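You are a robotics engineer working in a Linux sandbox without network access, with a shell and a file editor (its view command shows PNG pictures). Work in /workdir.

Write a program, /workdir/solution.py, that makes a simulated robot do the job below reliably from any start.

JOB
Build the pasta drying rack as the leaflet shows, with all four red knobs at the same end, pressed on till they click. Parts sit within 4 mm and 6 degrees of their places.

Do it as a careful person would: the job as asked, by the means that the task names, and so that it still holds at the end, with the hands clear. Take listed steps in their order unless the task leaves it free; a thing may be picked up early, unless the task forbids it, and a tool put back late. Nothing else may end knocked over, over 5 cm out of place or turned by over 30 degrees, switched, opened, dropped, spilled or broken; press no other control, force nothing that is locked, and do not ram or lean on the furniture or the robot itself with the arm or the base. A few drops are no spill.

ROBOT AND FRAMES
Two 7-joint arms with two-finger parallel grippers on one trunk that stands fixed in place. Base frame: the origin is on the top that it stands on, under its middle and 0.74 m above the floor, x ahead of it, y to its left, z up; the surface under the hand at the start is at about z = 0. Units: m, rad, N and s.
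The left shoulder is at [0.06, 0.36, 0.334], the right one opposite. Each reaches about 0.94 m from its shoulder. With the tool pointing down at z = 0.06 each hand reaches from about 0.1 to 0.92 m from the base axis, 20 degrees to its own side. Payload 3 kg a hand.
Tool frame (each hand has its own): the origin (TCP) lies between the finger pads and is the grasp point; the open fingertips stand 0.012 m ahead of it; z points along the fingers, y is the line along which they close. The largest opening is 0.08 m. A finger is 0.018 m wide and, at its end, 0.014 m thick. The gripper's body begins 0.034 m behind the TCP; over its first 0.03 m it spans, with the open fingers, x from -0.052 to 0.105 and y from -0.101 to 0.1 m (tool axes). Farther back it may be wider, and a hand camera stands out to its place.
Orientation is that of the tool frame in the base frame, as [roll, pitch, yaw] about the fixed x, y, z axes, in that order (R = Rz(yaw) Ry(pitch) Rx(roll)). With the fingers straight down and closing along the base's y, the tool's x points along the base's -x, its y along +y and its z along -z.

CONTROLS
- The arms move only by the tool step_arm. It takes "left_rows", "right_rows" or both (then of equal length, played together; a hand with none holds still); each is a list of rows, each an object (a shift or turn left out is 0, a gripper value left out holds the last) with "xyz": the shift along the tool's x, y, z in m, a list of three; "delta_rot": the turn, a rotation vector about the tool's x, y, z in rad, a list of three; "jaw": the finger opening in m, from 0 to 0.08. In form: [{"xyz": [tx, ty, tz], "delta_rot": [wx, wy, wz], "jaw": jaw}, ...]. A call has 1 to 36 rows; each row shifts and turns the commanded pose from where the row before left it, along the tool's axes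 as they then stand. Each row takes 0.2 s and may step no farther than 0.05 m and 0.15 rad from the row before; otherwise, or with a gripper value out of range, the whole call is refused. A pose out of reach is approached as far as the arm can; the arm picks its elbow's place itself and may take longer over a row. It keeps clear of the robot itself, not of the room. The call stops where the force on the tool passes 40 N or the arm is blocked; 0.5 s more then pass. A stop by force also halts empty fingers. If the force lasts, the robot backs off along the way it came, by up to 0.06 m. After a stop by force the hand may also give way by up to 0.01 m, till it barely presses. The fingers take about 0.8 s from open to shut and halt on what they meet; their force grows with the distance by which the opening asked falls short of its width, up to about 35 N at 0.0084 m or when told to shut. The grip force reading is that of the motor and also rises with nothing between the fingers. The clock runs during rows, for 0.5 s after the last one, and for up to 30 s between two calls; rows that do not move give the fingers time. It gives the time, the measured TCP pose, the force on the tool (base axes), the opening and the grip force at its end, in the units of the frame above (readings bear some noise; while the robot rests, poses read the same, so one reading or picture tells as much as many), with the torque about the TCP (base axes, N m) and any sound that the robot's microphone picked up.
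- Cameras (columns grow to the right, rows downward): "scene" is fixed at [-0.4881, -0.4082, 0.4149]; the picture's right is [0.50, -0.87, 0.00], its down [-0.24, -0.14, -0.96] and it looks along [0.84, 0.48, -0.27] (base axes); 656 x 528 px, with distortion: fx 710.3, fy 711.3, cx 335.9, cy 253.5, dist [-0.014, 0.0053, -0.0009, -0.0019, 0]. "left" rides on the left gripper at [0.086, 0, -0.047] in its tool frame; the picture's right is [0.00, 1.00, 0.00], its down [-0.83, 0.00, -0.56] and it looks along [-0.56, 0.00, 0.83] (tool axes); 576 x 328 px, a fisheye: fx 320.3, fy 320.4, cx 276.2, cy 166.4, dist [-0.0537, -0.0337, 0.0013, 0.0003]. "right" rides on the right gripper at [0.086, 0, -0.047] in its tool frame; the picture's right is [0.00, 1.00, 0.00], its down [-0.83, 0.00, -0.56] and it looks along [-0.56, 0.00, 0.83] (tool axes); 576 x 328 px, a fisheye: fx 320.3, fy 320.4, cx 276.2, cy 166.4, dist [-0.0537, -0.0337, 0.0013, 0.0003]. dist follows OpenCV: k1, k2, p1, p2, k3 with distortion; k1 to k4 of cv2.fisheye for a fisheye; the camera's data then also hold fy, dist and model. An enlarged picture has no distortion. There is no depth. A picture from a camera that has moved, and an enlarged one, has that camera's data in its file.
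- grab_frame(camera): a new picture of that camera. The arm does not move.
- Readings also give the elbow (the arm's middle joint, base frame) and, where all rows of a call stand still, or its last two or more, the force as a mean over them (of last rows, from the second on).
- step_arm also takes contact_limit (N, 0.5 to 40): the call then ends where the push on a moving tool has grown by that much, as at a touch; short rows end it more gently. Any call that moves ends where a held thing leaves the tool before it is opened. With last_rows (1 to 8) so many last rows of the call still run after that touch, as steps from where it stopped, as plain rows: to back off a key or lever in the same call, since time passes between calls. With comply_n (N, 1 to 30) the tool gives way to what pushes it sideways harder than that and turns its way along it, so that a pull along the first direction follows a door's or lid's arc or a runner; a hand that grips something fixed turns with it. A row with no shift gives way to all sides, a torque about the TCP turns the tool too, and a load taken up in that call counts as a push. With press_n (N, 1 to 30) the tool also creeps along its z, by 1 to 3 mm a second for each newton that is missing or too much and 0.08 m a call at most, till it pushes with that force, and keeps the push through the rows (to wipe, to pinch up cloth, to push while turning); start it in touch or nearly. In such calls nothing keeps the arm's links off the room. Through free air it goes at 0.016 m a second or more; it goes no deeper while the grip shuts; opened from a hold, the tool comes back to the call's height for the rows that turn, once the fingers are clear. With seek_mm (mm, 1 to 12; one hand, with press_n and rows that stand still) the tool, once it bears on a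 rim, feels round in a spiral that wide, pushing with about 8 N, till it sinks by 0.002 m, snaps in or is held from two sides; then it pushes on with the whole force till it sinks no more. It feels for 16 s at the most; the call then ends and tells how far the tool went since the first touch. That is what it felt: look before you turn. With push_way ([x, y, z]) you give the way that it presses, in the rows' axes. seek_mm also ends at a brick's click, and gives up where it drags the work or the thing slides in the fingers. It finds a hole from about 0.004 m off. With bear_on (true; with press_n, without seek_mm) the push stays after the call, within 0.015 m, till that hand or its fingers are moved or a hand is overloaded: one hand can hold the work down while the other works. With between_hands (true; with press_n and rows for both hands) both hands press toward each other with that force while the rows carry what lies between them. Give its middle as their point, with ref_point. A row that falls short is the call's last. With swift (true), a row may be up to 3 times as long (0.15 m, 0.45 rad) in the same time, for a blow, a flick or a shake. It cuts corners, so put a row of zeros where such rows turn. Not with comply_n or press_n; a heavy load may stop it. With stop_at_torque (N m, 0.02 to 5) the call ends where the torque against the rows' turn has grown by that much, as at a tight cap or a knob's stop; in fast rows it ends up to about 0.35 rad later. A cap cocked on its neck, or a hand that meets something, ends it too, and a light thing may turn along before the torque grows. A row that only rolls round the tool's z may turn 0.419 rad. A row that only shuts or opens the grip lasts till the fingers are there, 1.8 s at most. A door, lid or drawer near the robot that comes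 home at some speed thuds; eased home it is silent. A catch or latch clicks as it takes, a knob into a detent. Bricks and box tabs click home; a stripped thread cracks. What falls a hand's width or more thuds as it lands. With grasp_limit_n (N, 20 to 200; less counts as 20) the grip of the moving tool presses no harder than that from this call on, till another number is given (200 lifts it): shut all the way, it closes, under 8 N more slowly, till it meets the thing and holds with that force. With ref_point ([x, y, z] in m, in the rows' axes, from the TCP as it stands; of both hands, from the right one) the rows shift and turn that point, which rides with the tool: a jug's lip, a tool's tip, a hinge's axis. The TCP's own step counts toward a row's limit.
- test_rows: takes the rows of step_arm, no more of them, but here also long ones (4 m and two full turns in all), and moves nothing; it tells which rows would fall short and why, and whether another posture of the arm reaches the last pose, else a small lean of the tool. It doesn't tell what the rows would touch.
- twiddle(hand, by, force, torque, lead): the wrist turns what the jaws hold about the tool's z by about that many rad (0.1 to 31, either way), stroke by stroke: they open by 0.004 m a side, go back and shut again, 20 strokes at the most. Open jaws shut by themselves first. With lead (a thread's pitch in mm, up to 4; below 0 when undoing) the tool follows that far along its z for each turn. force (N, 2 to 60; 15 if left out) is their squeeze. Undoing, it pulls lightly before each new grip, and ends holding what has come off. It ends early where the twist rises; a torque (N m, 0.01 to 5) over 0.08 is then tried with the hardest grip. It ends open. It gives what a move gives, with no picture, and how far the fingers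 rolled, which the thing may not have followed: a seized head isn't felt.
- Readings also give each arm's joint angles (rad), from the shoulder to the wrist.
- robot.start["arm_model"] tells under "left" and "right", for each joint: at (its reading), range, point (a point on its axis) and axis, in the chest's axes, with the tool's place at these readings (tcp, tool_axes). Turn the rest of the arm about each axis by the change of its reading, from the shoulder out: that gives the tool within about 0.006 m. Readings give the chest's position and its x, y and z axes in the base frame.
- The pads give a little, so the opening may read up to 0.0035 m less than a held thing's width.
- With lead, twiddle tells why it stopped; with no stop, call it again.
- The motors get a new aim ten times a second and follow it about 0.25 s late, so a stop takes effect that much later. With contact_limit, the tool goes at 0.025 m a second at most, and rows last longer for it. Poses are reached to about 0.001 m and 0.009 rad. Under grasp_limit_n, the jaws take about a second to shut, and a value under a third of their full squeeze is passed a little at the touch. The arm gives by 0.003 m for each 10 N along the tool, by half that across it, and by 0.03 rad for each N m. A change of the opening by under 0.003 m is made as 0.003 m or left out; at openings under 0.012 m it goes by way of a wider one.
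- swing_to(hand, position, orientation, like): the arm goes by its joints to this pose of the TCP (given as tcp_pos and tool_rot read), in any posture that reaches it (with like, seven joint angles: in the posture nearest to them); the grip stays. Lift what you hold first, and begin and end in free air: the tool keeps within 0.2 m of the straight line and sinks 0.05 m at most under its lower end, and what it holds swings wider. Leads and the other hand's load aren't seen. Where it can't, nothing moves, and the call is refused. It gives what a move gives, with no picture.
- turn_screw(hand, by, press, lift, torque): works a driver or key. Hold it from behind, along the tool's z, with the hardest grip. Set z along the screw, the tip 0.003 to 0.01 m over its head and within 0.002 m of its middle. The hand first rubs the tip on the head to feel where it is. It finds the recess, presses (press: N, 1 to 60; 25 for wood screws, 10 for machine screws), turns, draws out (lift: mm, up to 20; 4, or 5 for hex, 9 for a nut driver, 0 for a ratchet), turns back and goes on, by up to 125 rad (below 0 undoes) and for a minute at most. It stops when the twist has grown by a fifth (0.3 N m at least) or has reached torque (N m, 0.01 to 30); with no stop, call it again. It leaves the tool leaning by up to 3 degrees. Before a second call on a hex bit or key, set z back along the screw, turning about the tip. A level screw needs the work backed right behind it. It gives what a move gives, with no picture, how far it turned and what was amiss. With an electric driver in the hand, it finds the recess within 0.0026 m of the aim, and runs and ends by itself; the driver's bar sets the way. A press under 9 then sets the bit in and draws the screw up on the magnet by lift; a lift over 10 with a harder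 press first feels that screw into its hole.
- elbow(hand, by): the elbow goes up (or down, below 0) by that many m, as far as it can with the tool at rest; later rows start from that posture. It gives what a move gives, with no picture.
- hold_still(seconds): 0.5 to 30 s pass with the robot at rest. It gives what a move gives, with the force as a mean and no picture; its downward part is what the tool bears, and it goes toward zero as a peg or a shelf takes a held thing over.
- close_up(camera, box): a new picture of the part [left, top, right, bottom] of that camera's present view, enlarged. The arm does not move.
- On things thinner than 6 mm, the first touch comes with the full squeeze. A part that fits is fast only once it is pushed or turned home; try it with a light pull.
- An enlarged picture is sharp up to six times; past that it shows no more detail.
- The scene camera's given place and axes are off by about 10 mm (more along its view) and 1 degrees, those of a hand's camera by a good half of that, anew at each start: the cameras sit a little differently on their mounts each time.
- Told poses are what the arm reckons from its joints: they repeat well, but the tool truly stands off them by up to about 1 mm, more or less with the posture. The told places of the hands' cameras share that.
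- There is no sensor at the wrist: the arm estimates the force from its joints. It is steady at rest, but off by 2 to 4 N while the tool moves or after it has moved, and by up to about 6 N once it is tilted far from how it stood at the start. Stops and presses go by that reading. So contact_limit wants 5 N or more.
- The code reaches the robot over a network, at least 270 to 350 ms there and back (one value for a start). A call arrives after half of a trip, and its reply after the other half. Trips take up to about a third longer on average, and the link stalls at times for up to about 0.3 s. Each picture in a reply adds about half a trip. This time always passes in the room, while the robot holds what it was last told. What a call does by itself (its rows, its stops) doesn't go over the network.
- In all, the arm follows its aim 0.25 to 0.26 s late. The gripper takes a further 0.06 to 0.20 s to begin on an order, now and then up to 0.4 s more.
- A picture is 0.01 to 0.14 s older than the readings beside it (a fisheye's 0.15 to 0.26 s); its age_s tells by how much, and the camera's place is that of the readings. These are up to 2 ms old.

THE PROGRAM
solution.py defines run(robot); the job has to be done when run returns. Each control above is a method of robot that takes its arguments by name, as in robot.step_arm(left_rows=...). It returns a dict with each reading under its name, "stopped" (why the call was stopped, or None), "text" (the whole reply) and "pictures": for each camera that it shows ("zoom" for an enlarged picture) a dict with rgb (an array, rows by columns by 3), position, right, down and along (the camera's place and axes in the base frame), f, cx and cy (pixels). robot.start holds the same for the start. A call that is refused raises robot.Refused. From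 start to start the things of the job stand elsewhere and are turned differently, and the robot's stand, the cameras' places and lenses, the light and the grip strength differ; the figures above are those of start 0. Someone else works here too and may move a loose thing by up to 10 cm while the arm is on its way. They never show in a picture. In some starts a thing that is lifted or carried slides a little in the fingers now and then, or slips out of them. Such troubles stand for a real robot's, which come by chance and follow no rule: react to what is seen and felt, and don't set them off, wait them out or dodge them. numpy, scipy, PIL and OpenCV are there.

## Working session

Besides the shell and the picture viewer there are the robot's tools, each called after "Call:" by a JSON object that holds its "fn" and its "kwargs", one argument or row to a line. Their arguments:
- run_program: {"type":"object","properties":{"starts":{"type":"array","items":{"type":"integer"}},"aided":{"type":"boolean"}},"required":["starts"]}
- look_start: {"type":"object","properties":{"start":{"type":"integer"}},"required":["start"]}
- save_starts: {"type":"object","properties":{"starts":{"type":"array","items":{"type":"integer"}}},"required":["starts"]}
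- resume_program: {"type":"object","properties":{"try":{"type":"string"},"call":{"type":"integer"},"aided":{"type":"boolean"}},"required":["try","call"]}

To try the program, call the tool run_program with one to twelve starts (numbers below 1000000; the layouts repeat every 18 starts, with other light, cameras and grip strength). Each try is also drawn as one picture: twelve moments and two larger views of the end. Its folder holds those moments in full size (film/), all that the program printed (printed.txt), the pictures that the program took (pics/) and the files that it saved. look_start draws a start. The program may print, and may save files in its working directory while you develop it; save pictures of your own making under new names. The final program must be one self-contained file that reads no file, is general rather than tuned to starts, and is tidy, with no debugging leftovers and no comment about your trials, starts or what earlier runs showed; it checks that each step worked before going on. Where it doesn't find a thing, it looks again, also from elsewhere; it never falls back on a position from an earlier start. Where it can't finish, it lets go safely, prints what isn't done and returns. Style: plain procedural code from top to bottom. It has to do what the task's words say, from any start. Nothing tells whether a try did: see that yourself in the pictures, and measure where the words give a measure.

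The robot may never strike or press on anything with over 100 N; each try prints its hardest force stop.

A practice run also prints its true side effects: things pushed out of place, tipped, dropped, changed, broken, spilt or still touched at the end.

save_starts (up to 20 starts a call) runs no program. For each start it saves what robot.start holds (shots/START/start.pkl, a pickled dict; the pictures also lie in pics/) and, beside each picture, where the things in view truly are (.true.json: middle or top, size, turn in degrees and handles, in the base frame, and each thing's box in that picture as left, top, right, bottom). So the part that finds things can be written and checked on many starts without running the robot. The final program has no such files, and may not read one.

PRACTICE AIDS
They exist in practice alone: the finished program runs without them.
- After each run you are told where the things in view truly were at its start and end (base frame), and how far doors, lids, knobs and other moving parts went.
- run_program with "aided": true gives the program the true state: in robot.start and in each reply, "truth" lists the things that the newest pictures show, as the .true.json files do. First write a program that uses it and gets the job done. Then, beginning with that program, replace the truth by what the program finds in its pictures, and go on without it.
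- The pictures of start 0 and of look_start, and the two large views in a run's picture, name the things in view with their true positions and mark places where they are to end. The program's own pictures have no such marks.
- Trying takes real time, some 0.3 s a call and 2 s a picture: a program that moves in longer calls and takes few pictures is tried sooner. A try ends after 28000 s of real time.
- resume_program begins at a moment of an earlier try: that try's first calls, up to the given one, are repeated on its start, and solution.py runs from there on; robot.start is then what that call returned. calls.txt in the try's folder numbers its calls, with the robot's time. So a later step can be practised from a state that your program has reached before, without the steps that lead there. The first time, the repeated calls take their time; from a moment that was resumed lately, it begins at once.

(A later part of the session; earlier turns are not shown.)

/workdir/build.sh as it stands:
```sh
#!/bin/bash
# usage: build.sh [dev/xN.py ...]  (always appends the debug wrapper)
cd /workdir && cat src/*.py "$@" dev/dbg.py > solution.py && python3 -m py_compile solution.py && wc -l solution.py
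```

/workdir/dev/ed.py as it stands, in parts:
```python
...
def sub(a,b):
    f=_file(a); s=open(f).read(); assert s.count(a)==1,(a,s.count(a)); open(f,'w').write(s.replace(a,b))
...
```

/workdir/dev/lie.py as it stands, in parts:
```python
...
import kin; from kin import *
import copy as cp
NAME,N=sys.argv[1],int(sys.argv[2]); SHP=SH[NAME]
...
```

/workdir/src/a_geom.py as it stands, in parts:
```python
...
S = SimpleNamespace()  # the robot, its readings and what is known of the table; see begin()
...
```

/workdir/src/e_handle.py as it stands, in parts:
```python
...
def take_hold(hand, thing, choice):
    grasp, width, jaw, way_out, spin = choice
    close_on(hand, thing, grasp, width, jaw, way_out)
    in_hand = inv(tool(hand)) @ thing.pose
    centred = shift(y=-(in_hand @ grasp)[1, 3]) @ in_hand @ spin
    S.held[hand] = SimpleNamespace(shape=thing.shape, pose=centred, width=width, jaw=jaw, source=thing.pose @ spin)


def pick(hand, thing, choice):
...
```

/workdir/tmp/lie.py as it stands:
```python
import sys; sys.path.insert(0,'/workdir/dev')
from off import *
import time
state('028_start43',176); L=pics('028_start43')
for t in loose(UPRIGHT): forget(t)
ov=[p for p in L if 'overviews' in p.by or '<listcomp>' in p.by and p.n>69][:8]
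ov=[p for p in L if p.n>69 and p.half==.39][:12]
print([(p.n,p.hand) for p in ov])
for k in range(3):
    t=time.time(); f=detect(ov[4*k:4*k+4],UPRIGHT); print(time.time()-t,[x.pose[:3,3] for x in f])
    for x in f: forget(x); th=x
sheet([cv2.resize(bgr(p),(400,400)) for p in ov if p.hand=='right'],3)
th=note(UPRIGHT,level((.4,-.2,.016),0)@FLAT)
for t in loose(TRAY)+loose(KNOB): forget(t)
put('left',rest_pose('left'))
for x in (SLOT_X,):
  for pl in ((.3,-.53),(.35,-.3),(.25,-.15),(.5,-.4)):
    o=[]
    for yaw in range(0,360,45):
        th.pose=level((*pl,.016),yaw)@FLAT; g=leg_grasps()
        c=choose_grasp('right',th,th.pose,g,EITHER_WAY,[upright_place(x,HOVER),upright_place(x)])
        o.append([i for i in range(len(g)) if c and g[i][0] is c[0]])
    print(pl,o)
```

```bash
cd /workdir && cat src/e_handle.py
```

```text
# ---------------------------------------------------------------- handling parts

HOVER = 0.05
UP = np.array([0, 0, HOVER])
PLAY = {'base': (0.003, 0.003, 0.001, 0.002, 0.002, 0.02), 'upright': (0.003, 0.003, 0.0015, 0.01, 0.02, 0.02),
        'tray': (0.003, 0.002, 0.002, 0.02, 0.02, 0.02), 'rod': (0.004, 0.001, 0.001, 0, 0.005, 0.005),
        'knob': (0.003, 0.001, 0.001, 0, 0.02, 0.02)}  # how far a fitted part may have moved since it was seen


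def next_loose(hand, shape):
    """The loose part of this shape that lies farthest from the hand's shoulder, looked at closely."""
    for looker in (hand, hand, OTHER[hand]):
        if missing(shape):
            survey(shape)
        require(loose(shape), f'no {shape.name} is to be seen')
        thing = max(loose(shape), key=lambda other: norm(other.pose[:2, 3] - S.arm[hand].points[0, :2]))
        park(OTHER[looker])
        with suppress(Setback):
            thing = examine(looker, thing)
            park(OTHER[hand])
            return thing
        S.in_vain += 1
    raise Setback(f'no {shape.name} is where it seemed to be')


def close_on(hand, thing, grasp, width, jaw, way_out=UP):
    """Goes near a thing, makes sure that it is still there, goes in and shuts the fingers on it."""
    name = thing.shape.name
    S.barred.append(thing.pose @ grasp)  # a grasp that fails stays on this list, so that another one is tried
    set_jaw(hand, jaw)
    require(travel(hand, frame(way_out) @ thing.pose @ grasp), f'the way to the {name} is blocked')
    picture = snap(hand, (thing.pose @ grasp)[:3, 3], np.clip(thing.shape.radius + 0.02, 0.07, 0.11))
    spread = in_own_axes(thing.pose, (0.002, 0.002, 0.0005, 0.003, 0.003, 0.02))
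    rough, _ = locate([picture], thing.shape, thing.pose, spread, apart=[thing])
    trials = [shift(x, y) @ rough for x, y in product((0, -0.001, 0.001), repeat=2)]
    pose, share = best_fit([picture], thing.shape, trials, spread, 0.9, reaches=[0.0007], apart=[thing])
    unmoved = norm(gap(pose, thing.pose)[:3]) < 0.0035
    require(share > (LEAST_SHARE[name] if unmoved else 0.85), f'the {name} has been moved')
    thing.pose = pose
    require(move(hand, pose @ grasp, step=0.0045, contact_limit=10), f'the fingers met something beside the {name}')
    require(abs(set_jaw(hand, 0) - width) < 0.004, f'the fingers missed the {name}')
    S.barred.pop()


def make_way(hand, poses):
    """Retires the other hand if it stands too near these poses of this one; tells whether there is room."""
    return reachable(hand, poses, opening(hand), S.things, 0) or retire(OTHER[hand])


def let_go(hand, jaw, away):
    set_jaw(hand, jaw)
    S.held[hand] = None
    make_way(hand, [frame(away) @ S.aim[hand]])
    slide(hand, away, step=0.012)
    S.haven[hand] = S.aim[hand]


def held_pose(hand):
    return tool(hand) @ S.held[hand].pose


def gripping(hand):
    return opening(hand) > S.held[hand].width - 0.004


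def laden(hand):
    """Whether the hand holds a part; one that has slipped out is struck off."""
    if S.held[hand] and not gripping(hand):
        S.held[hand] = None
    return bool(S.held[hand])


def check_grip(hand):
    require(gripping(hand), f'the {S.held[hand].shape.name} slipped out of the fingers')


def can_hold(hand, thing, poses, grasp, jaw):
    """Whether the hand has room, with this grasp on the part, at each of the part's poses."""
    lowest = apply(poses[-1], thing.shape.edges[:, :3])[:, 2].min()
    floor, tools = BOARD * (lowest > 0.005), [pose @ grasp for pose in poses]
    return (apply(tools[-1], skin(finger_blocks(jaw), 1))[:, 2].min() > floor + 0.0005
            and apply(tools[-1], BODY_SKIN)[:, 2].min() > floor + 0.015
            and reachable(hand, tools, jaw, [thing]))


def ways_out(hand, thing, place, grasp, jaw):
    """Shifts by which the hand can draw the part from this place: upward, a knob also toward the wrist's side.

    There is none where the fingers do not come from above, or where this grasp has failed before.
    """
    grip = place @ grasp
    ways = {'upright': [1.7 * UP, UP], 'knob': [UP, 0.4 * UP - HOVER * unit(grip[:3, 2] * (1, 1, 0.01))]}
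    barred = any(norm(grip[:3, 3] - old[:3, 3]) < 0.004 and abs(grip[:3, 1] @ old[:3, 1]) > 0.9 for old in S.barred)
    if grip[2, 2] < -0.6 and not barred:
        for way in ways.get(thing.shape.name, [UP]):
            if can_hold(hand, thing, [frame(share * way) @ place for share in (1, 0.5, 0)], grasp, jaw):
                yield way


def choose_grasp(hand, thing, start, grasps, turns, stops):
    """The first of the grasps (pose on the part, width, jaw) with which the hand can take the part at start
    and bring it to the stops, with the way out and the first of the part's symmetric turns that allows it."""
    for grasp, width, jaw in grasps:
        for way_out in ways_out(hand, thing, start, grasp, jaw):
            spins = (spin for spin in turns if can_hold(hand, thing, [s @ inv(spin) for s in stops], grasp, jaw))
            for spin in islice(spins, 1):
                if route(hand, frame(way_out) @ start @ grasp, jaw):
                    return grasp, width, jaw, way_out, spin
    return None


def take_hold(hand, thing, choice):
    grasp, width, jaw, way_out, spin = choice
    close_on(hand, thing, grasp, width, jaw, way_out)
    in_hand = inv(tool(hand)) @ thing.pose
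    centred = shift(y=-(in_hand @ grasp)[1, 3]) @ in_hand @ spin
    S.held[hand] = SimpleNamespace(shape=thing.shape, pose=centred, width=width, jaw=jaw, source=thing.pose @ spin)


def pick(hand, thing, choice):
    take_hold(hand, thing, choice)
    forget(thing)
    S.emptied.append(thing)
    lifted = slide(hand, choice[3], step=0.008)
    check_grip(hand)
    require(lifted, f'the {thing.shape.name} is stuck')


def carry(hand, place):
    arrived = travel(hand, place @ inv(S.held[hand].pose))
    check_grip(hand)
    require(arrived, f'the {S.held[hand].shape.name} could not be carried over')


def put_down(hand, place):
    carry(hand, frame(UP) @ place)
    if slide(hand, -0.9 * UP, step=0.003, contact_limit=8):
        slide(hand, -0.09 * UP, step=0.0008, contact_limit=8)
    note(S.held[hand].shape, place)
    let_go(hand, S.held[hand].jaw, UP)


def put_back(hand):
    if laden(hand):
        put_down(hand, S.held[hand].source)


def round_grasps(x, width, tilts, rolls):
    """Grasps across a round part at x, with the wrist leaning back along it by tilt and round it by roll."""
    return [(downward((x, 0, 0), 180, tilt, roll) @ shift(z=-short) @ way, width, width + 0.009)
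            for roll, tilt, short, way in product(rolls, tilts, (-0.002, 0.002, 0.0045, 0.0075), EITHER_WAY[::-1])]


def knob_grasps(knob):
    """Grasps from above on a knob as it rests: by its ends or its sides, in its middle or off it."""
    plumb = inv(knob.pose) @ level(knob.pose[:3, 3], yaw_of(knob.pose))
    headings = range(0, 360, 30) if abs(knob.pose[2, 0]) > 0.5 else (90, -90, 0, 180)
    spots = [((off, 0, 0.0075), heading) for off in (0, 0.007, -0.007) for heading in headings]
    return [(plumb @ turn('z', heading) @ downward(spot, 0, tilt), KNOB_HALF + KNOB_RADIUS, 0.029)
            for tilt in (0, 20, -20, 30, 40) for spot, heading in spots + [((0, 0, 0.014), h) for h in (90, -90)]]


def rolls(limit):
    return [turn('x', roll) for roll in sorted(range(-limit, limit + 1, 10), key=abs)]


def spare_places(shape):
    """Where a part can be laid down: at the places from which one was taken, or on the bare table."""
    lies = {'knob': shift(z=KNOB_RADIUS), 'upright': shift(0, 0.046, 0.006) @ FLAT, 'tray': frame()}
    if shape is not UPRIGHT:
        yield from (old.pose for old in S.emptied if old.shape is shape and vacant(shape, old.pose))
    if shape is not ROD:
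        obstacles = clutter()
        park('right')
        spots = np.array(list(product(np.arange(0.14, 0.42, 0.02), np.arange(-0.16, 0.2, 0.04), [0])))
        room = cdist(spots[:, :2], np.vstack([obstacles, apply(S.base.pose, BASE.skin)[:, :2]])).min(1)
        yield from (level(spots[i], yaw) @ lies[shape.name] for i in np.argsort(-room)
                    if room[i] > 0.03 + 0.6 * shape.radius for yaw in (-90, -135, 180, -45, 135, 0, 90, 45))


def rehandle(thing, grasps, turns, suits):
    """Has either hand move a part that lies awkwardly to a place that suits.

    A knob that stands on end is set down aslant, so that it tips onto its side.
    """
    for hand in HANDS:
        park(hand)
    usable = {hand: [(grasp, width, jaw) for grasp, width, jaw in grasps
                     if list(ways_out(hand, thing, thing.pose, grasp, jaw))] for hand in HANDS}
    for place in islice(filter(suits, spare_places(thing.shape)), 30):
        place = place @ turn('y', -30 * round(thing.pose[2, 0]) * (thing.shape is KNOB))
        for hand in HANDS:
            choice = choose_grasp(hand, thing, thing.pose, usable[hand], turns, [frame(UP) @ place, place])
            if choice and route(hand, frame(UP) @ place @ inv(choice[4]) @ choice[0], choice[2]):
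                pick(hand, thing, choice)
                return put_down(hand, place)
    S.barred = []
    raise Setback(f'the {thing.shape.name} lies where it cannot be taken')


def fetch(hand, shape, stops, grasps, turns, other_grasps=()):
    """Takes a loose part, unless it is in the hand already, so that it can be brought to the stops."""
    put_back(OTHER[hand])
    for _ in range(3):
        if laden(hand):
            return
        thing = next_loose(hand, shape)
        choice = choose_grasp(hand, thing, thing.pose, grasps, turns, stops)
        if choice:
            return pick(hand, thing, choice)
        anyhow = (knob_grasps(thing), rolls(180)) if shape is KNOB else (other_grasps or grasps, turns)
        rehandle(thing, *anyhow, lambda place: choose_grasp(hand, thing, place, grasps, turns, stops))
    raise Setback(f'the {shape.name} cannot be held as it has to be')


def stereo(hand, spots, half, axis):
    """Two close-ups, from this hand's side and from well apart about the axis, that show all the spots."""
    middle, stations, pictures = np.mean(spots, axis=0), [], []
    for turned, elevation in product(range(-60, 61, 15), (25, 40, 55, 70)):
        poses = (viewpoint(hand, middle, turned - 90 * SIDE[hand], elevation, far) for far in (0.25, 0.32, 0.4))
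        stations += islice((pose for pose in poses
                            if in_sight(pose @ S.eye[hand], np.array(spots), [hand_blocks(OTHER[hand])]).all()
                            and reachable(hand, [pose], opening(hand), margin=0.03)), 1)

    def merit(pair):
        rays = [middle - (pose @ S.eye[hand])[:3, 3] for pose in pair]
        return min(0.75, abs(np.cross(*unit(rays)) @ axis)) - 0.5 * norm(rays) - 0.03 * norm(gap(tool(hand), pair[0]))

    while len(pictures) < 2:
        pairs = list(product(stations, [picture.tool for picture in pictures] or stations))
        require(pairs, f'the {hand} hand found no place to watch from')
        best = max(pairs, key=merit)[0]
        stations = [pose for pose in stations if pose is not best]
        if travel(hand, best):
            pictures.append(snap(hand, middle, half))
    return pictures


def move_rack(base_pose):
    moved = base_pose @ inv(S.base.pose)
    for thing in S.things:
        if thing.fitted:
            thing.pose = moved @ thing.pose


def crosswise(pose):
    """The pose of a base that lies flat at this place, with its x to the robot's right."""
    return level((*pose[:2, 3], BASE_TOP), yaw_of(pose) % 180 - 180)


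def likely_poses(part):
    """Where a part of the rack may have got to: an upright leans and turns in its slot, the others slide."""
    x, y, _ = (inv(S.base.pose) @ part.pose)[:3, 3]
    y = min(HOLES, key=lambda hole: abs(hole - y))
    if part.shape is BASE:
        return [crosswise(part.pose) @ shift(0.007 * n) for n in range(-3, 4)]
    if part.shape is UPRIGHT:
        return [upright_place(SLOT_X * np.sign(x), 0, 1.1 * n, yaw) for n in range(-2, 6) for yaw in (-2, 0, 2)]
    if part.shape is TRAY:
        return [S.base.pose @ shift(0.002 * n) for n in range(-9, 10)]
    return [(rod_place if part.shape is ROD else knob_place)(y, 0.004 * n) for n in range(-2, 4)]


def refit(pictures, part, pointing=0.):
    """Finds anew just where a part of the rack is."""
    play = np.multiply(PLAY[part.shape.name], (1, 1, len(pictures) > 1, 1, 1, 1))
    trials = sorted(likely_poses(part), key=lambda trial: norm(gap(trial, part.pose)))
    guess, _ = best_fit(pictures, part.shape, trials, play, 0.9, apart=[part])
    pose, share = locate(pictures, part.shape, guess, play, WIDE[2:], [part], pointing)
    require(share > 0.5, f'the {part.shape.name} is not where it was')
    if part.shape is BASE:
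        move_rack(pose)
    part.pose = pose


def refit_held(pictures, hand):
    """Finds how the part sits in the fingers now; one that hangs free may have slid and turned between them."""
    check_grip(hand)
    held = S.held[hand]
    trials = [frame(0.005 * slid * way) @ tool(hand) @ turn('y', 3 * turned) @ held.pose
              for slid, turned in sorted(product(range(7), range(-7, 8)), key=norm)
              for way in (unit(-UP), tool(hand)[:3, 2])]
    spread = in_own_axes(held.pose, (0.003, 0.0015, 0.003, 0.01, 0.05, 0.01))
    pose, share = best_fit(pictures, held.shape, trials[:1] if S.threaded else trials, spread, 0.72, 0.08)
    require(share > LEAST_SHARE[held.shape.name], f'the {held.shape.name} is not to be made out in the fingers')
    held.pose = inv(tool(hand)) @ pose


def sight(hand, host, spots, half, axis):
    """Has the other hand look from two sides at the held part and at the thing that it is to go into."""
    pictures = stereo(OTHER[hand], spots, half, axis)
    refit(pictures, host, 0.002)
    refit_held(pictures, hand)


def sits(pose, place, within=0.003):
    """Whether a part is at its place, apart from a turn about its own x."""
    return norm(gap(pose, place)[:3]) < within and abs(pose[:3, 0] @ place[:3, 0]) > np.cos(np.radians(4))


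def steer(hand, places):
    """Takes the held part through the places in short moves, each of which brings it back on course."""
    tools = [place @ inv(S.held[hand].pose) for place in places]
    require(make_way(hand, tools), 'the other hand is in the way')
    arrived = move(hand, tools[0], step=0.005, spin=0.05)
    for pose in tools[1:]:
        arrived = arrived and gripping(hand) and move(hand, pose @ inv(tool(hand)) @ S.aim[hand],
                                                      step=0.003, contact_limit=10)
    check_grip(hand)
    return arrived
```

```bash
cd /workdir && cat src/g_upright.py
```

```text
def rack_views(half):
    """Pictures of the rack from the front left and the front right."""
    middle, pictures = apply(S.base.pose, (0, 0, 0.065)) + 0.2 * sidestep(), []
    for hand in HANDS:
        park(OTHER[hand])
        stations = [(-h * SIDE[hand], e, d) for e in (55, 65, 75) for h in (30, 45, 15, 60) for d in (0.34, 0.42)]
        pictures.append(look(hand, middle, half, stations))
    return pictures


def inspect():
    """Makes sure that the fitted parts are there, finds just where, and gives the pictures."""
    pictures = rack_views(0.19)
    for part in S.rack.values():
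        if part.shape is not TRAY:
            refit(pictures, part, 0.003 * (part is S.base))
    return pictures


# ---------------------------------------------------------------- step 2: the uprights

def upright_place(x, rise=0., lean=0., yaw=0.):
    return S.base.pose @ shift(x, 0, rise - SLOT_DEPTH) @ turn('y', lean) @ turn('z', yaw) @ shift(z=POST)


def bar_grasps(lowest):
    """Grasps on an upright's bar, down to that height as far as the hand's body allows."""
    tools = [downward((0, 0, 0), 90, tilt) for tilt in (0, 10, 15, 20, 25, 30)]
    return [(way @ shift(z=max(lowest, 0.021 - apply(pose, BODY_SKIN)[:, 2].min())) @ pose, 0.012, 0.034)
            for pose in tools for way in EITHER_WAY]


def flat_grasps(spots, tilts):
    """Grasps on an upright that lies on its face, at spots (along the bar, down the leg), across the bar or the leg."""
    widths = {spot: 0.036 if spot[0] else 0.04 for spot in spots}
    return [(side @ inv(FLAT) @ downward((along, -down, 0.009), 0 if along else 90, tilt) @ way, width, width + 0.014)
            for ((along, down), width), tilt, side, way in product(widths.items(), tilts, EITHER_WAY, EITHER_WAY)]


def fit_upright(x):
    hand = 'right'
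    on_leg, on_bar = [(0, 0.04 + 0.03 * n) for n in range(4)], [(along, 0) for along in (0.04, -0.04, 0.07, -0.07)]
    grasps = bar_grasps(-0.009) + flat_grasps(on_leg[:2], (35, 20, 0))
    anyhow = flat_grasps(on_leg + on_bar, (0, 25, -25))
    fetch(hand, UPRIGHT, [upright_place(x, HOVER), upright_place(x)], grasps, EITHER_WAY, anyhow)
    carry(hand, upright_place(x, SLOT_DEPTH + 0.03))
    sight(hand, S.base, [apply(S.base.pose, (x, 0, z)) for z in (0.003, 0.06)], 0.13, (0, 0, 1))
    entered = steer(hand, [upright_place(x, SLOT_DEPTH + rise) for rise in (0.014, 0.008, 0.003, -0.006)])
    require(entered, 'the upright missed its slot')
    slide(hand, (0, 0, upright_place(x)[2, 3] - held_pose(hand)[2, 3] - 0.001), step=0.003, contact_limit=12)
    if not sits(held_pose(hand), upright_place(x)):
        refit_held([snap('left', apply(held_pose(hand), UPRIGHT.middle), 0.15)], hand)
    require(held_pose(hand)[2, 3] < upright_place(x, 0.003)[2, 3], 'the upright did not go down its slot')
    upright = note(UPRIGHT, upright_place(x))
    let_go(hand, S.held[hand].jaw, -HOVER * tool(hand)[:3, 2])
    refit([snap('left', apply(upright.pose, UPRIGHT.middle), 0.15)], upright)
    enlist(upright, x)


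# ---------------------------------------------------------------- step 3: the tray

TRAY_GRIP = 0.0265  # held this far off its middle, the hand and its camera fit between the uprights


def reach_between(hand, x, height):
    """Takes the hand down between the uprights, as near to x on the base as there is room."""
    x = np.sign(x) * np.clip(abs(x), TRAY_GRIP - 0.004, TRAY_GRIP + 0.004)
    down = S.base.pose @ downward((x, 0, height), 90 - 90 * np.sign(x))
    arrived = travel(hand, shift(z=0.17) @ down) and move(hand, shift(z=0.02) @ down, contact_limit=10)
    require(arrived, 'the way down between the uprights is blocked')
    move(hand, down, step=0.003, contact_limit=10)


def fit_tray():
    """Lays the tray between the base's ribs, and shifts it along them as long as it is off their middle."""
    hand, above = 'right', shift(z=0.17) @ S.base.pose
    grasps = [(way @ downward((TRAY_GRIP + off / 1000, 0, 0.018), 0), 0.05, 0.068)
              for off in sorted(range(-18, 19, 2), key=abs) for way in EITHER_WAY]
    fetch(hand, TRAY, [above], grasps, EITHER_WAY)
    carry(hand, above)
    x, _, height = inv(S.held[hand].pose)[:3, 3]
    reach_between(hand, x, height)
    check_grip(hand)
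    tray = note(TRAY, held_pose(hand))
    for left_to_go in range(4, -1, -1):
        let_go(hand, 0.068, (0, 0, 0.18))
        refit(inspect(), tray)
        if sits(tray.pose, S.base.pose, 0.002):
            return enlist(tray, 0)
        require(left_to_go, 'the tray is off its place')
        off = np.clip((inv(S.base.pose) @ tray.pose)[0, 3], -0.008, 0.008)
        reach_between(hand, np.sign(x) * TRAY_GRIP + off / 2, 0.02)
        set_jaw(hand, 0)
        slide(hand, -off * S.base.pose[:3, 0], step=0.002)
        tray.pose = frame(-off * S.base.pose[:3, 0]) @ tray.pose


# ---------------------------------------------------------------- step 4: the rods

SPAN = 2 * SLOT_X + 0.012  # over the outer faces of the uprights
TIP = (SHAFT, 0, 0)
BALANCE = 0.07  # drawn back this far, a rod rests in the first upright by itself


def rod_place(y, back=0.):
    """A rod's pose in the holes at y of both uprights, drawn back by that much from where it is to end."""
    start, end = (apply(inv(S.base.pose) @ S.rack['upright', x].pose, (0, y, 0)) for x in (-SLOT_X, SLOT_X))
    along = unit(end - start)
    side = unit(np.cross((0, 0, 1), along))
    return S.base.pose @ frame(start - (start[0] + SPAN / 2 + back) * along, np.c_[along, side, np.cross(along, side)])


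def hole_place(x, y):
    """The mouth of the hole at y in the upright at x, with its x along the rod that is to go in."""
    return frame(apply(S.rack['upright', x].pose, (-0.006, y, 0)), rod_place(y)[:3, :3])


def enter_hole(x, y):
    """Puts the held rod's tip into an upright's hole. A tip that misses only pushes the upright away."""
    hand, upright = 'left', S.rack['upright', x]

    def places(*depths):
        return [hole_place(x, y) @ shift(depth - SHAFT) for depth in depths]

    too_near = apply(inv(hole_place(x, y)) @ held_pose(hand), TIP)[0] + 0.02
    if too_near > 0:
        steer(hand, [held_pose(hand) @ shift(-too_near)])
    steer(hand, places(-0.025))
    spots = apply(hole_place(x, y), [(-0.03, 0, 0), (0.013, 0, 0)])
    sight(hand, upright, spots, 0.11, upright.pose[:3, 0])
    lean = apply(inv(upright_place(x)) @ upright.pose, (0, y, 0))[0]
    steer(hand, places(-0.017, -0.01, -0.005, -0.003, -0.0015))
    push = rod_place(y)[:3, 0] * (0.013 - lean)
    slide(hand, push, step=0.0015, contact_limit=8)
    refit([snap('right', spots[1], 0.11)], upright)
    if apply(inv(hole_place(x, y)) @ held_pose(hand), TIP)[0] < 0.004:
        slide(hand, -push, step=0.003)
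        raise Setback('the rod missed its hole')


def thread_rod(y):
    """Puts a rod through the first upright as far as it takes to balance, and lets go."""
    hand = 'left'
    by_shaft = round_grasps(0.056, 0.01, (0, 15, 30), (0, 10, -10))
    by_head = round_grasps(-0.0115, 0.0186, (10, 20, 30, 45, 0), (0, 10, -10))
    anyhow = [grasp for x in (0.11, 0.185) for grasp in round_grasps(x, 0.01, (0, -20, 20, -35, 35), (0,))]
    stops = [rod_place(y, back) for back in (SHAFT + 0.03, 0.15, BALANCE)]
    fetch(hand, ROD, stops, by_shaft + by_head, rolls(50), anyhow)
    carry(hand, rod_place(y, SHAFT + 0.03))
    enter_hole(-SLOT_X, y)
    require(steer(hand, [rod_place(y, back) for back in (0.18, 0.13, 0.09, BALANCE)]), 'the rod sticks')
    S.threaded = note(ROD, held_pose(hand), fitted=True)
    let_go(hand, 0.03, -0.04 * tool(hand)[:3, 2])


def find_threaded(y):
    """Finds how the threaded rod hangs in the first upright."""
    rod, hole = S.threaded, hole_place(-SLOT_X, y)
    pictures = stereo('right', apply(hole, [(0.04, 0, 0), (0.13, 0, 0)]), 0.15, hole[:3, 0])
    trials = [hole @ turn('y', dip) @ turn('z', yaw) @ shift((inv(hole) @ rod.pose)[0, 3])
              for yaw, dip in sorted(product(range(-8, 9, 2), repeat=2), key=norm)]
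    spread = (0.004, 0.001, 0.001, 0, 0.02, 0.02)
    aimed, _ = best_fit(pictures, ROD, trials, spread, 0.7)
    rod.pose, share = best_fit(pictures, ROD, [aimed @ shift(0.005 * n) for n in range(-4, 5)], spread, 1)
    if share < 0.5:
        forget(rod)
        S.threaded = None
        raise Setback('the rod has come out of the upright')


def lay_fingers(hand, rod, end):
    """Lays the side of the shut fingers against an end of the rod, whose x points into the rack."""
    set_jaw(hand, 0)
    start = end @ shift(-0.028)
    for tilt, spin in product((0, 20, 40), rolls(50)):
        touch = spin @ downward((0, 0, 0), 0, -tilt) @ shift(0.009, 0, -0.009 if tilt else -0.003)
        if reachable(hand, [start @ touch, end @ touch], 0, [rod]) and travel(hand, start @ touch):
            require(move(hand, end @ touch, step=0.004, contact_limit=10), f'the {hand} fingers met something')
            return
    raise Setback(f'the {hand} hand does not get to the end of the rod')


def fit_rod(y):
    """Threads a rod, then takes it anew near its tip, where it can be guided into the second upright."""
    hand = 'left'
    inspect()
    if not laden(hand):
        for earlier in HOLES[:HOLES.index(y)]:  # rods work their way back as the uprights rock in their slots
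            lay_fingers(hand, S.rack['rod', earlier], rod_place(earlier, HEAD))
            move(hand, S.haven[hand], step=0.01)
            S.rack['rod', earlier].pose = rod_place(earlier)
    if not S.threaded:
        thread_rod(y)
    find_threaded(y)
    park('right')
    rod = S.threaded
    choice = choose_grasp(hand, rod, rod.pose, round_grasps(0.16, 0.01, (0, 10, 20), (0, 10, -10)),
                          [frame()], [rod_place(y, 0.04), rod_place(y, 0.003)])
    require(choice, 'the threaded rod is out of reach')
    take_hold(hand, rod, choice)
    try:
        enter_hole(SLOT_X, y)
        steer(hand, [rod_place(y, back) for back in (0.008, -0.001)])
    except Setback:
        if gripping(hand):
            steer(hand, [rod_place(y, BALANCE)])
        raise
    finally:
        rod.pose = held_pose(hand)
        let_go(hand, 0.03, (0, 0, HOVER))
    require(sits(rod.pose, rod_place(y), 0.008), 'the rod does not go all the way')
    rod.pose, S.threaded = rod_place(y), None
    enlist(rod, y)


# ---------------------------------------------------------------- step 5: the knobs

KNOB_SEAT = SHAFT - 0.002  # where the middle of a knob that has clicked lies on its rod


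def knob_place(y, back=0.):
    """A knob's pose on its rod, which rests on the bottoms of its holes."""
    return rod_place(y) @ shift(KNOB_SEAT + back, 0, -0.0006)


def slip_knob_on(y):
    """Slips a knob over its rod's tip and lets go, while the left hand backs the rod's head."""
    hand = 'right'
    by_sides = [(downward((0.002, 0, 0.008), 180), 2 * KNOB_RADIUS, 0.0265)]  # just over the rails of its cradle
    fetch(hand, KNOB, [knob_place(y, 0.048), knob_place(y, 0.001)], by_sides, rolls(40))
    carry(hand, knob_place(y, 0.048))
    spots = apply(knob_place(y), [(-0.018, 0, 0.02), (0.038, 0, 0)])
    sight(hand, S.rack['upright', SLOT_X], spots, 0.11, rod_place(y)[:3, 0])
    lay_fingers('left', S.rack['rod', y], rod_place(y, HEAD))
    S.heard = []
    steer(hand, [knob_place(y, back) for back in (0.028, 0.02, 0.014, 0.008, 0.0005)])
    require(sits(held_pose(hand), knob_place(y), 0.0045), 'the knob does not go over the rod')
    let_go(hand, 0.031, 0.03 * rod_place(y)[:3, 0])


def clicked():
    return any('snap' in sound or 'click' in sound for sound in S.heard)


def fit_knob(y):
    """Presses a knob on with the right fingers till it clicks; the left ones make up for what they give."""
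    if looks_like(inspect()[1], KNOB, knob_place(y, 0.001)):
        lay_fingers('left', S.rack['rod', y], rod_place(y, HEAD))
    else:
        slip_knob_on(y)
    along, stand = rod_place(y)[:3, 0], tool('left')[:3, 3]
    lay_fingers('right', S.rack['rod', y], knob_place(y, KNOB_HALF + 0.002) @ turn('z', 180))
    for _ in range(20):
        give = (stand - tool('left')[:3, 3]) @ along
        slide_both(left=np.clip(give, 0, 0.001) * along, right=-0.0008 * along)
        if clicked() or S.read['stopped'] or force('right') @ along > 33:
            break
    slide_both(12, left=-0.024 * along, right=0.024 * along)
    require(clicked(), 'the knob did not click')
    enlist(note(KNOB, knob_place(y)), y)


# ---------------------------------------------------------------- truing up

def stands_true(within):
    """Whether the uprights and the knobs, and with them the rods, are seen at their places."""
    inspect()
    knob_row = upright_place(KNOB_SEAT - SPAN / 2 - 0.0005)
    return (all(sits(S.rack['upright', x].pose, upright_place(x), within) for x in (-SLOT_X, SLOT_X))
            and all(sits(S.rack['knob', y].pose, knob_row @ shift(y=y), within) for y in HOLES))


def true_up():
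    """Sets the uprights, which have play in their slots, plumb: leans both to their stops and brings them back."""
    hand, upright = 'right', S.rack['upright', SLOT_X]
    if not stands_true(0.0017):
        choice = choose_grasp(hand, upright, upright.pose, bar_grasps(0.018), [frame()], [upright.pose])
        require(choice, 'the upright is out of reach')
        close_on(hand, upright, *choice[:4])
        move(hand, *(upright_place(SLOT_X, lean=lean) @ choice[0] for lean in (2.2, 0)), step=0.001, contact_limit=8)
        let_go(hand, choice[2], (0, 0, HOVER))
        require(stands_true(0.003), 'the rack does not stand true')
```

```bash
cd /workdir && cat dev/ed.py && python3 - <<'X'
import sys; sys.path.insert(0,'dev')
from ed import *
sub("    S.barred.append(thing.pose @ grasp)  # a grasp that fails stays on this list, so that another one is tried\n","")
sub("f'the fingers missed the {name}')\n    S.barred.pop()\n","f'the fingers missed the {name}')\n")
sub("def pick(hand, thing, choice):\n    take_hold(hand, thing, choice)\n","def pick(hand, thing, choice):\n    S.barred.append(thing.pose @ choice[0])  # a grasp that fails stays on this list, so that another one is tried\n    take_hold(hand, thing, choice)\n    S.barred.pop()\n")
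X
sed -i "s/^import copy as cp/import copy as cp, warnings; warnings.simplefilter('ignore'); G['guesses']=lambda *a:[]/" dev/lie.py; ./build.sh; nproc; cat src/c_vision.py
```

```text
import re,glob
def _file(a):
    fs=[f for f in sorted(glob.glob('/workdir/src/*.py')) if a in open(f).read()]
    assert len(fs)==1,(a,fs); return fs[0]
def sub(a,b):
    f=_file(a); s=open(f).read(); assert s.count(a)==1,(a,s.count(a)); open(f,'w').write(s.replace(a,b))
def fn(new,name=None):
    name=name or re.search(r'def (\w+)\(',new).group(1)
    f=_file('\ndef %s('%name); s=open(f).read(); i=s.index('\ndef %s('%name)+1
    m=re.search(r'\n\n\n+(?=\S)|\n*\Z',s[i:]); new=new.strip('\n')
    open(f,'w').write(s[:i]+new+s[i+m.start():] if new else s[:i]+s[i+m.end():])
1787 solution.py
2
# ---------------------------------------------------------------- pictures

def told_pose(picture):
    axes = np.c_[picture['right'], picture['down'], picture['along']]
    return frame(picture['position'], Rotation.from_matrix(axes).as_matrix())


def exact_tool(hand, picture=None):
    """The tool's pose by way of its camera's told place, which bears less noise than the readings."""
    told = told_pose(picture or call('grab_frame', camera=hand)['pictures'][hand])
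    mounts = S.mounts[hand]
    mounts[tuple(np.round(joints(hand), 1))] = inv(tool(hand)) @ told
    mean = np.mean(list(mounts.values()), axis=0)
    return told @ inv(frame(mean[:3, 3], Rotation.from_matrix(mean[:3, :3]).as_matrix()))


def snap(hand, point, half):
    """An undistorted close-up from this hand that reaches half to either side of the point."""
    lens = S.lens[hand]
    height, width = lens['rgb'].shape[:2]
    seen = apply(inv(tool(hand) @ S.eye[hand]), point)
    ends = (seen[:2] + [(-half, 0), (half, 0)]) / max(seen[2], 0.02)
    matrix = np.array([[lens['f'], 0, lens['cx']], [0, lens['fy'], lens['cy']], [0, 0, 1]])
    ends = cv2.fisheye.distortPoints(ends[None], matrix, np.array(lens['dist'], float))[0]
    left, row = int(np.clip(ends[0, 0], 0, width - 40)), int(np.clip(ends[:, 1].mean(), 8, height - 8))
    box = [left, row - 8, int(np.clip(ends[1, 0], left + 40, width)), row + 8]
    picture = call('close_up', camera=hand, box=box)['pictures']['zoom']
    pose = exact_tool(hand, picture)
    return SimpleNamespace(rgb=picture['rgb'].astype(np.float32), f=picture['f'], hand=hand, tool=pose,
                           centre=np.array([picture['cx'], picture['cy']]) - 0.5, pose=pose @ S.eye[hand],
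                           opening=opening(hand), hands=[hand_blocks(h) for h in HANDS])


def viewpoint(hand, point, heading, elevation, distance):
    """The tool pose whose camera sees the point from that far, toward heading, from that elevation."""
    sight = np.interp(elevation, (30, 90), (42, 20))  # angle of the line of sight off the fingers
    pose = downward((0, 0, 0), heading, elevation - 90 + sight)
    ray = (turn('z', heading) @ turn('y', elevation))[:3, 0]
    pose[:3, 3] = point - distance * ray - apply(pose, S.eye[hand][:3, 3])
    return pose


def look(hand, point, half, stations):
    """A close-up from the first of the stations (heading, elevation, distance) that the hand gets to."""
    for station in stations:
        pose = viewpoint(hand, np.array(point), *station)
        if reachable(hand, [pose], opening(hand), margin=0.015, load=S.held[hand]) and travel(hand, pose):
            return snap(hand, point, half)
    raise Setback(f'the {hand} hand found no place to look from')


def look_down(hand, point, half, distance):
    bearing = np.degrees(np.arctan2(*(np.array(point) - S.arm[hand].points[0])[1::-1]))
    stations = [(bearing / 2 + h, e, distance + d) for d in (0, 0.08, 0.16, 0.24) for e in (90, 100, 75)
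                for h in (0, 50, -50)]
    return look(hand, point, half, stations)


def in_hue(picture):
    """The picture without its shadows and highlights."""
    rgb = picture.rgb + 4
    return SimpleNamespace(**{**vars(picture), 'rgb': 400 * rgb / rgb.sum(2, keepdims=True)})


def project(picture, points):
    """Pixels of points given in the camera's frame."""
    return points[..., :2] / np.maximum(points[..., 2:], 1e-3) * picture.f + picture.centre


# ---------------------------------------------------------------- fitting models to edges

WIDE = (0.006, 0.004, 0.002, 0.001)  # how far edges are sought in each round of a fit from a rough guess


def outline(picture, edges, seen):
    """The samples that face the camera, for a model posed at seen in the camera's frame."""
    toward = unit(inv(seen)[:3, 3] - edges[:, :3])
    points = edges[:, :3] + edges[:, 12:] * unit(np.cross(edges[:, 3:6], toward))
    ahead = apply(seen, points)
    pixels = project(picture, ahead)
    tangents = unit(project(picture, apply(seen, points + 1e-4 * edges[:, 3:6])) - pixels)
    facing = np.maximum((edges[:, 6:9] * toward).sum(1), (edges[:, 9:12] * toward).sum(1)) >= 0
    inside = ((pixels > 4) & (pixels < np.array(picture.rgb.shape[1::-1]) - 5)).all(1)
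    keep = facing & inside & (ahead[:, 2] > 0.02)
    return points[keep], pixels[keep], tangents[keep], ahead[keep, 2]


def scan(picture, edges, seen, reach):
    """Colour steps within reach (m) across the model's edges: their offsets (px) and strengths."""
    points, pixels, tangents, depth = outline(picture, edges, seen)
    if len(points) < 8:
        return None
    span = max(2., reach * picture.f / np.median(depth))
    normals, offsets = tangents[:, ::-1] * (-1, 1), np.arange(-span - 3, span + 3, 0.5)
    across = pixels[:, None] + offsets[:, None] * normals[:, None]
    strips = np.array([cv2.remap(picture.rgb, (across + a * tangents[:, None]).astype(np.float32), None,
                                 cv2.INTER_CUBIC, borderMode=cv2.BORDER_REPLICATE) for a in range(-2, 3)])
    slope = 2 * norm(gaussian_filter1d(strips.mean(0), 1.6, axis=1, order=1), axis=2)
    skew = norm(gaussian_filter1d(strips[3:].sum(0) - strips[:2].sum(0), 1.6, axis=1), axis=2) / 6
    before, here, after = slope[:, :-2], slope[:, 1:-1], slope[:, 2:]
    peak = (here > before) & (here >= after) & (here > np.maximum(2.5, 2 * skew[:, 1:-1]))
    offsets = offsets[1:-1] + peak * 0.25 * (before - after) / np.minimum(before - 2 * here + after, -1e-6)
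    return SimpleNamespace(picture=picture, points=points, pixels=pixels, normals=normals, span=span,
                           offsets=offsets, strength=peak * here / (here + 8),
                           near=np.maximum(1.2, 0.0004 * picture.f / depth))


def fit(views, spread, reaches):
    """Fits parameters, expected within spread of zero, to views (picture, edges, parameters -> seen).

    Gives the parameters and the share of the model that lies on edges, in which rare directions count more.
    """
    values, spread = np.zeros(len(spread)), np.maximum(spread, 1e-7)
    for reach in reaches:
        scans = [(scan(picture, edges, place(values), reach), place) for picture, edges, place in views]
        scans = [(s, place) for s, place in scans if s]
        if not scans:
            return values, 0.

        def offsets(trial):
            return [((project(s.picture, apply(place(trial), s.points)) - s.pixels) * s.normals).sum(1)
                    for s, place in scans]

        for narrow in (0.7, 0.5, 0.35, 0.25):
            now, misses, weights = offsets(values), [], []
            for at, (s, _) in zip(now, scans):
                score = s.strength * np.exp(-0.5 * ((s.offsets - at[:, None]) / max(0.7, s.span * narrow)) ** 2)
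                best = np.arange(len(at)), score.argmax(1)
                misses.append(s.offsets[best] - at)
                weights.append(score[best])
            now, misses, weights = map(np.concatenate, (now, misses, weights))
            slopes = np.array([np.concatenate(offsets(values + e)) - now for e in 1e-6 * np.eye(len(values))]) / 1e-6
            weighted = 0.1 * slopes * weights
            values = values + np.linalg.solve(weighted @ slopes.T + np.diag(spread ** -2),
                                              weighted @ misses - values / spread ** 2)
    on_edge = (abs(misses) < np.concatenate([s.near for s, _ in scans])) & (weights > 0)
    rarity = np.concatenate([1 / (abs(s.normals @ s.normals.T) > 0.8).sum(1) for s, _ in scans])
    return values, (on_edge.mean() + on_edge @ rarity / max(rarity.sum(), 2 * len(scans))) / 2


def in_sight(eye, points, hands, apart=()):
    """Which of the points no hand or known thing hides from a camera at eye."""
    things = [t for t in S.things if t.shape.hides and not any(t is a for a in apart)]
    into, half = placed_blocks(hands + [(t.shape.blocks, t.pose) for t in things])
    eye = in_blocks(into, eye[None, :3, 3])
    rays = in_blocks(into, points) - eye + 1e-9
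    a, b = (half - 0.0005 - eye) / rays, (0.0005 - half - eye) / rays
    enter, leave = np.minimum(a, b).max(2), np.maximum(a, b).min(2)
    return ~((enter < leave) & (enter * norm(rays, axis=2) > 0.03) & (enter < 1)).any(0)


def locate(pictures, shape, guess, spread, reaches=(0.004, 0.002, 0.001), apart=(), pointing=0.):
    """Refines a part's pose within spread (three shifts in m, three turns in rad, in its own axes).

    With pointing (rad), the pictures' own poses are corrected too, so that they agree on the part.
    """
    def eye(i, values):
        return pictures[i].pose @ frame(axes=rotation([*values[6 + 2 * i:8 + 2 * i], 0]))

    itself = note(shape, guess)
    views = [(in_hue(p) if shape.glossy else p,
              shape.edges[in_sight(p.pose, apply(guess, shape.edges[:, :3]), p.hands, apart)],
              lambda values, i=i: inv(eye(i, values)) @ guess @ twist(values)) for i, p in enumerate(pictures)]
    forget(itself)
    values, share = fit(views, np.r_[spread, [pointing] * 2 * len(pictures)], reaches)
    for i, picture in enumerate(pictures):
        picture.pose = eye(i, values)
    return guess @ twist(values), share


def best_fit(pictures, shape, trials, spread, enough, favour=0., reaches=WIDE, **options):
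    """Locates a part from each trial pose in turn till its share is enough; gives the best pose and its share.

    The first trial's fit stands unless another one is better by more than favour.
    """
    fits = []
    for guess in trials:
        fits.append(locate(list(map(copy, pictures)), shape, guess, spread, reaches, **options))
        if fits[-1][1] > enough:
            break
    return max(fits, key=lambda item: item[1] + favour * (item is fits[0]))


# ---------------------------------------------------------------- calibrating the hand cameras

def calibrate_on_fingers(hand):
    """Finds how the camera truly sits on the hand from its view of the fingers at three openings."""
    pictures = []
    for width in (0.012, 0.04, OPEN):
        set_jaw(hand, width)
        pictures.append(snap(hand, apply(tool(hand), (0, 0, -0.005)), 0.035 + width / 2))
    ticks = np.arange(-0.02, 0.0201, 0.0008)
    trials = np.array(list(product(ticks, ticks, np.arange(-0.036, 0.0361, 0.0024))), np.float32)
    score = 0
    for picture in pictures:
        points, _, tangents, _ = outline(picture, finger_edges(picture.opening)[::3], inv(S.eye[hand]))
        smooth = cv2.GaussianBlur(picture.rgb, (0, 0), 0.005 * picture.f)
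        dx, dy = (cv2.Sobel(smooth, -1, *order) for order in ((1, 0), (0, 1)))
        for point, tangent in zip(apply(inv(S.eye[hand]), points), tangents):
            u, v = np.clip(np.rint(project(picture, point - trials)).astype(int), 0, len(smooth) - 1).T
            across = norm(dx[v, u] * tangent[1] - dy[v, u] * tangent[0], axis=1)
            along = norm(dx[v, u] * tangent[0] + dy[v, u] * tangent[1], axis=1)
            score = score + across / (across + 3 * along + 30)
    rough = S.eye[hand] @ frame(trials[score.argmax()])
    views = [(p, finger_edges(p.opening), lambda six: inv(twist(six) @ rough)) for p in pictures]
    six, share = fit(views, [0.005] * 3 + [0.02] * 3, (0.0015, 0.0008, 0.0004))
    require(share > 0.8, f'the {hand} camera does not make out its fingers')
    S.eye[hand] = twist(six) @ rough


def calibrate_on_base(hand):
    """Finds the camera's tilt, which the fingers show poorly, from three views of the base."""
    middle, mount = S.base.pose[:3, 3], S.eye[hand]
    pictures = [look(hand, middle, 0.15, [(heading * h, elevation, d) for d in (0.28, 0.36, 0.44) for h in (1, 0.6)])
                for heading, elevation in ((-80 * SIDE[hand], 55), (0, 90), (80 * SIDE[hand], 80))]
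    views = [(p, BASE.edges[in_sight(p.pose, apply(S.base.pose, BASE.edges[:, :3]), p.hands)],
              lambda values, p=p: inv(p.tool @ twist(values) @ mount) @ S.base.pose @ twist(values[6:]))
             for p in pictures]
    spread = (0.0002, 0.0002, 0.0002, 0.002, 0.008, 0.002, 0.004, 0.004, 0.001, 0.001, 0.001, 0.03)
    values, share = fit(views, spread, WIDE)
    require(share > 0.6, 'the base is not where it was put')
    S.eye[hand], S.base.pose = twist(values) @ mount, S.base.pose @ twist(values[6:])
```

```bash
cd /workdir && (nohup sh -c 'python3 dev/lie.py upright 10 13 0 5 17 4 7; python3 dev/lie.py tray 8 2 13 0 5; python3 dev/lie.py rod 10 2 13 0 5 17 4; python3 dev/lie.py knob 10 2 13 0 5 17 4' > tmp/lie.txt 2>&1 &) ; echo ok
```

```text
ok
```

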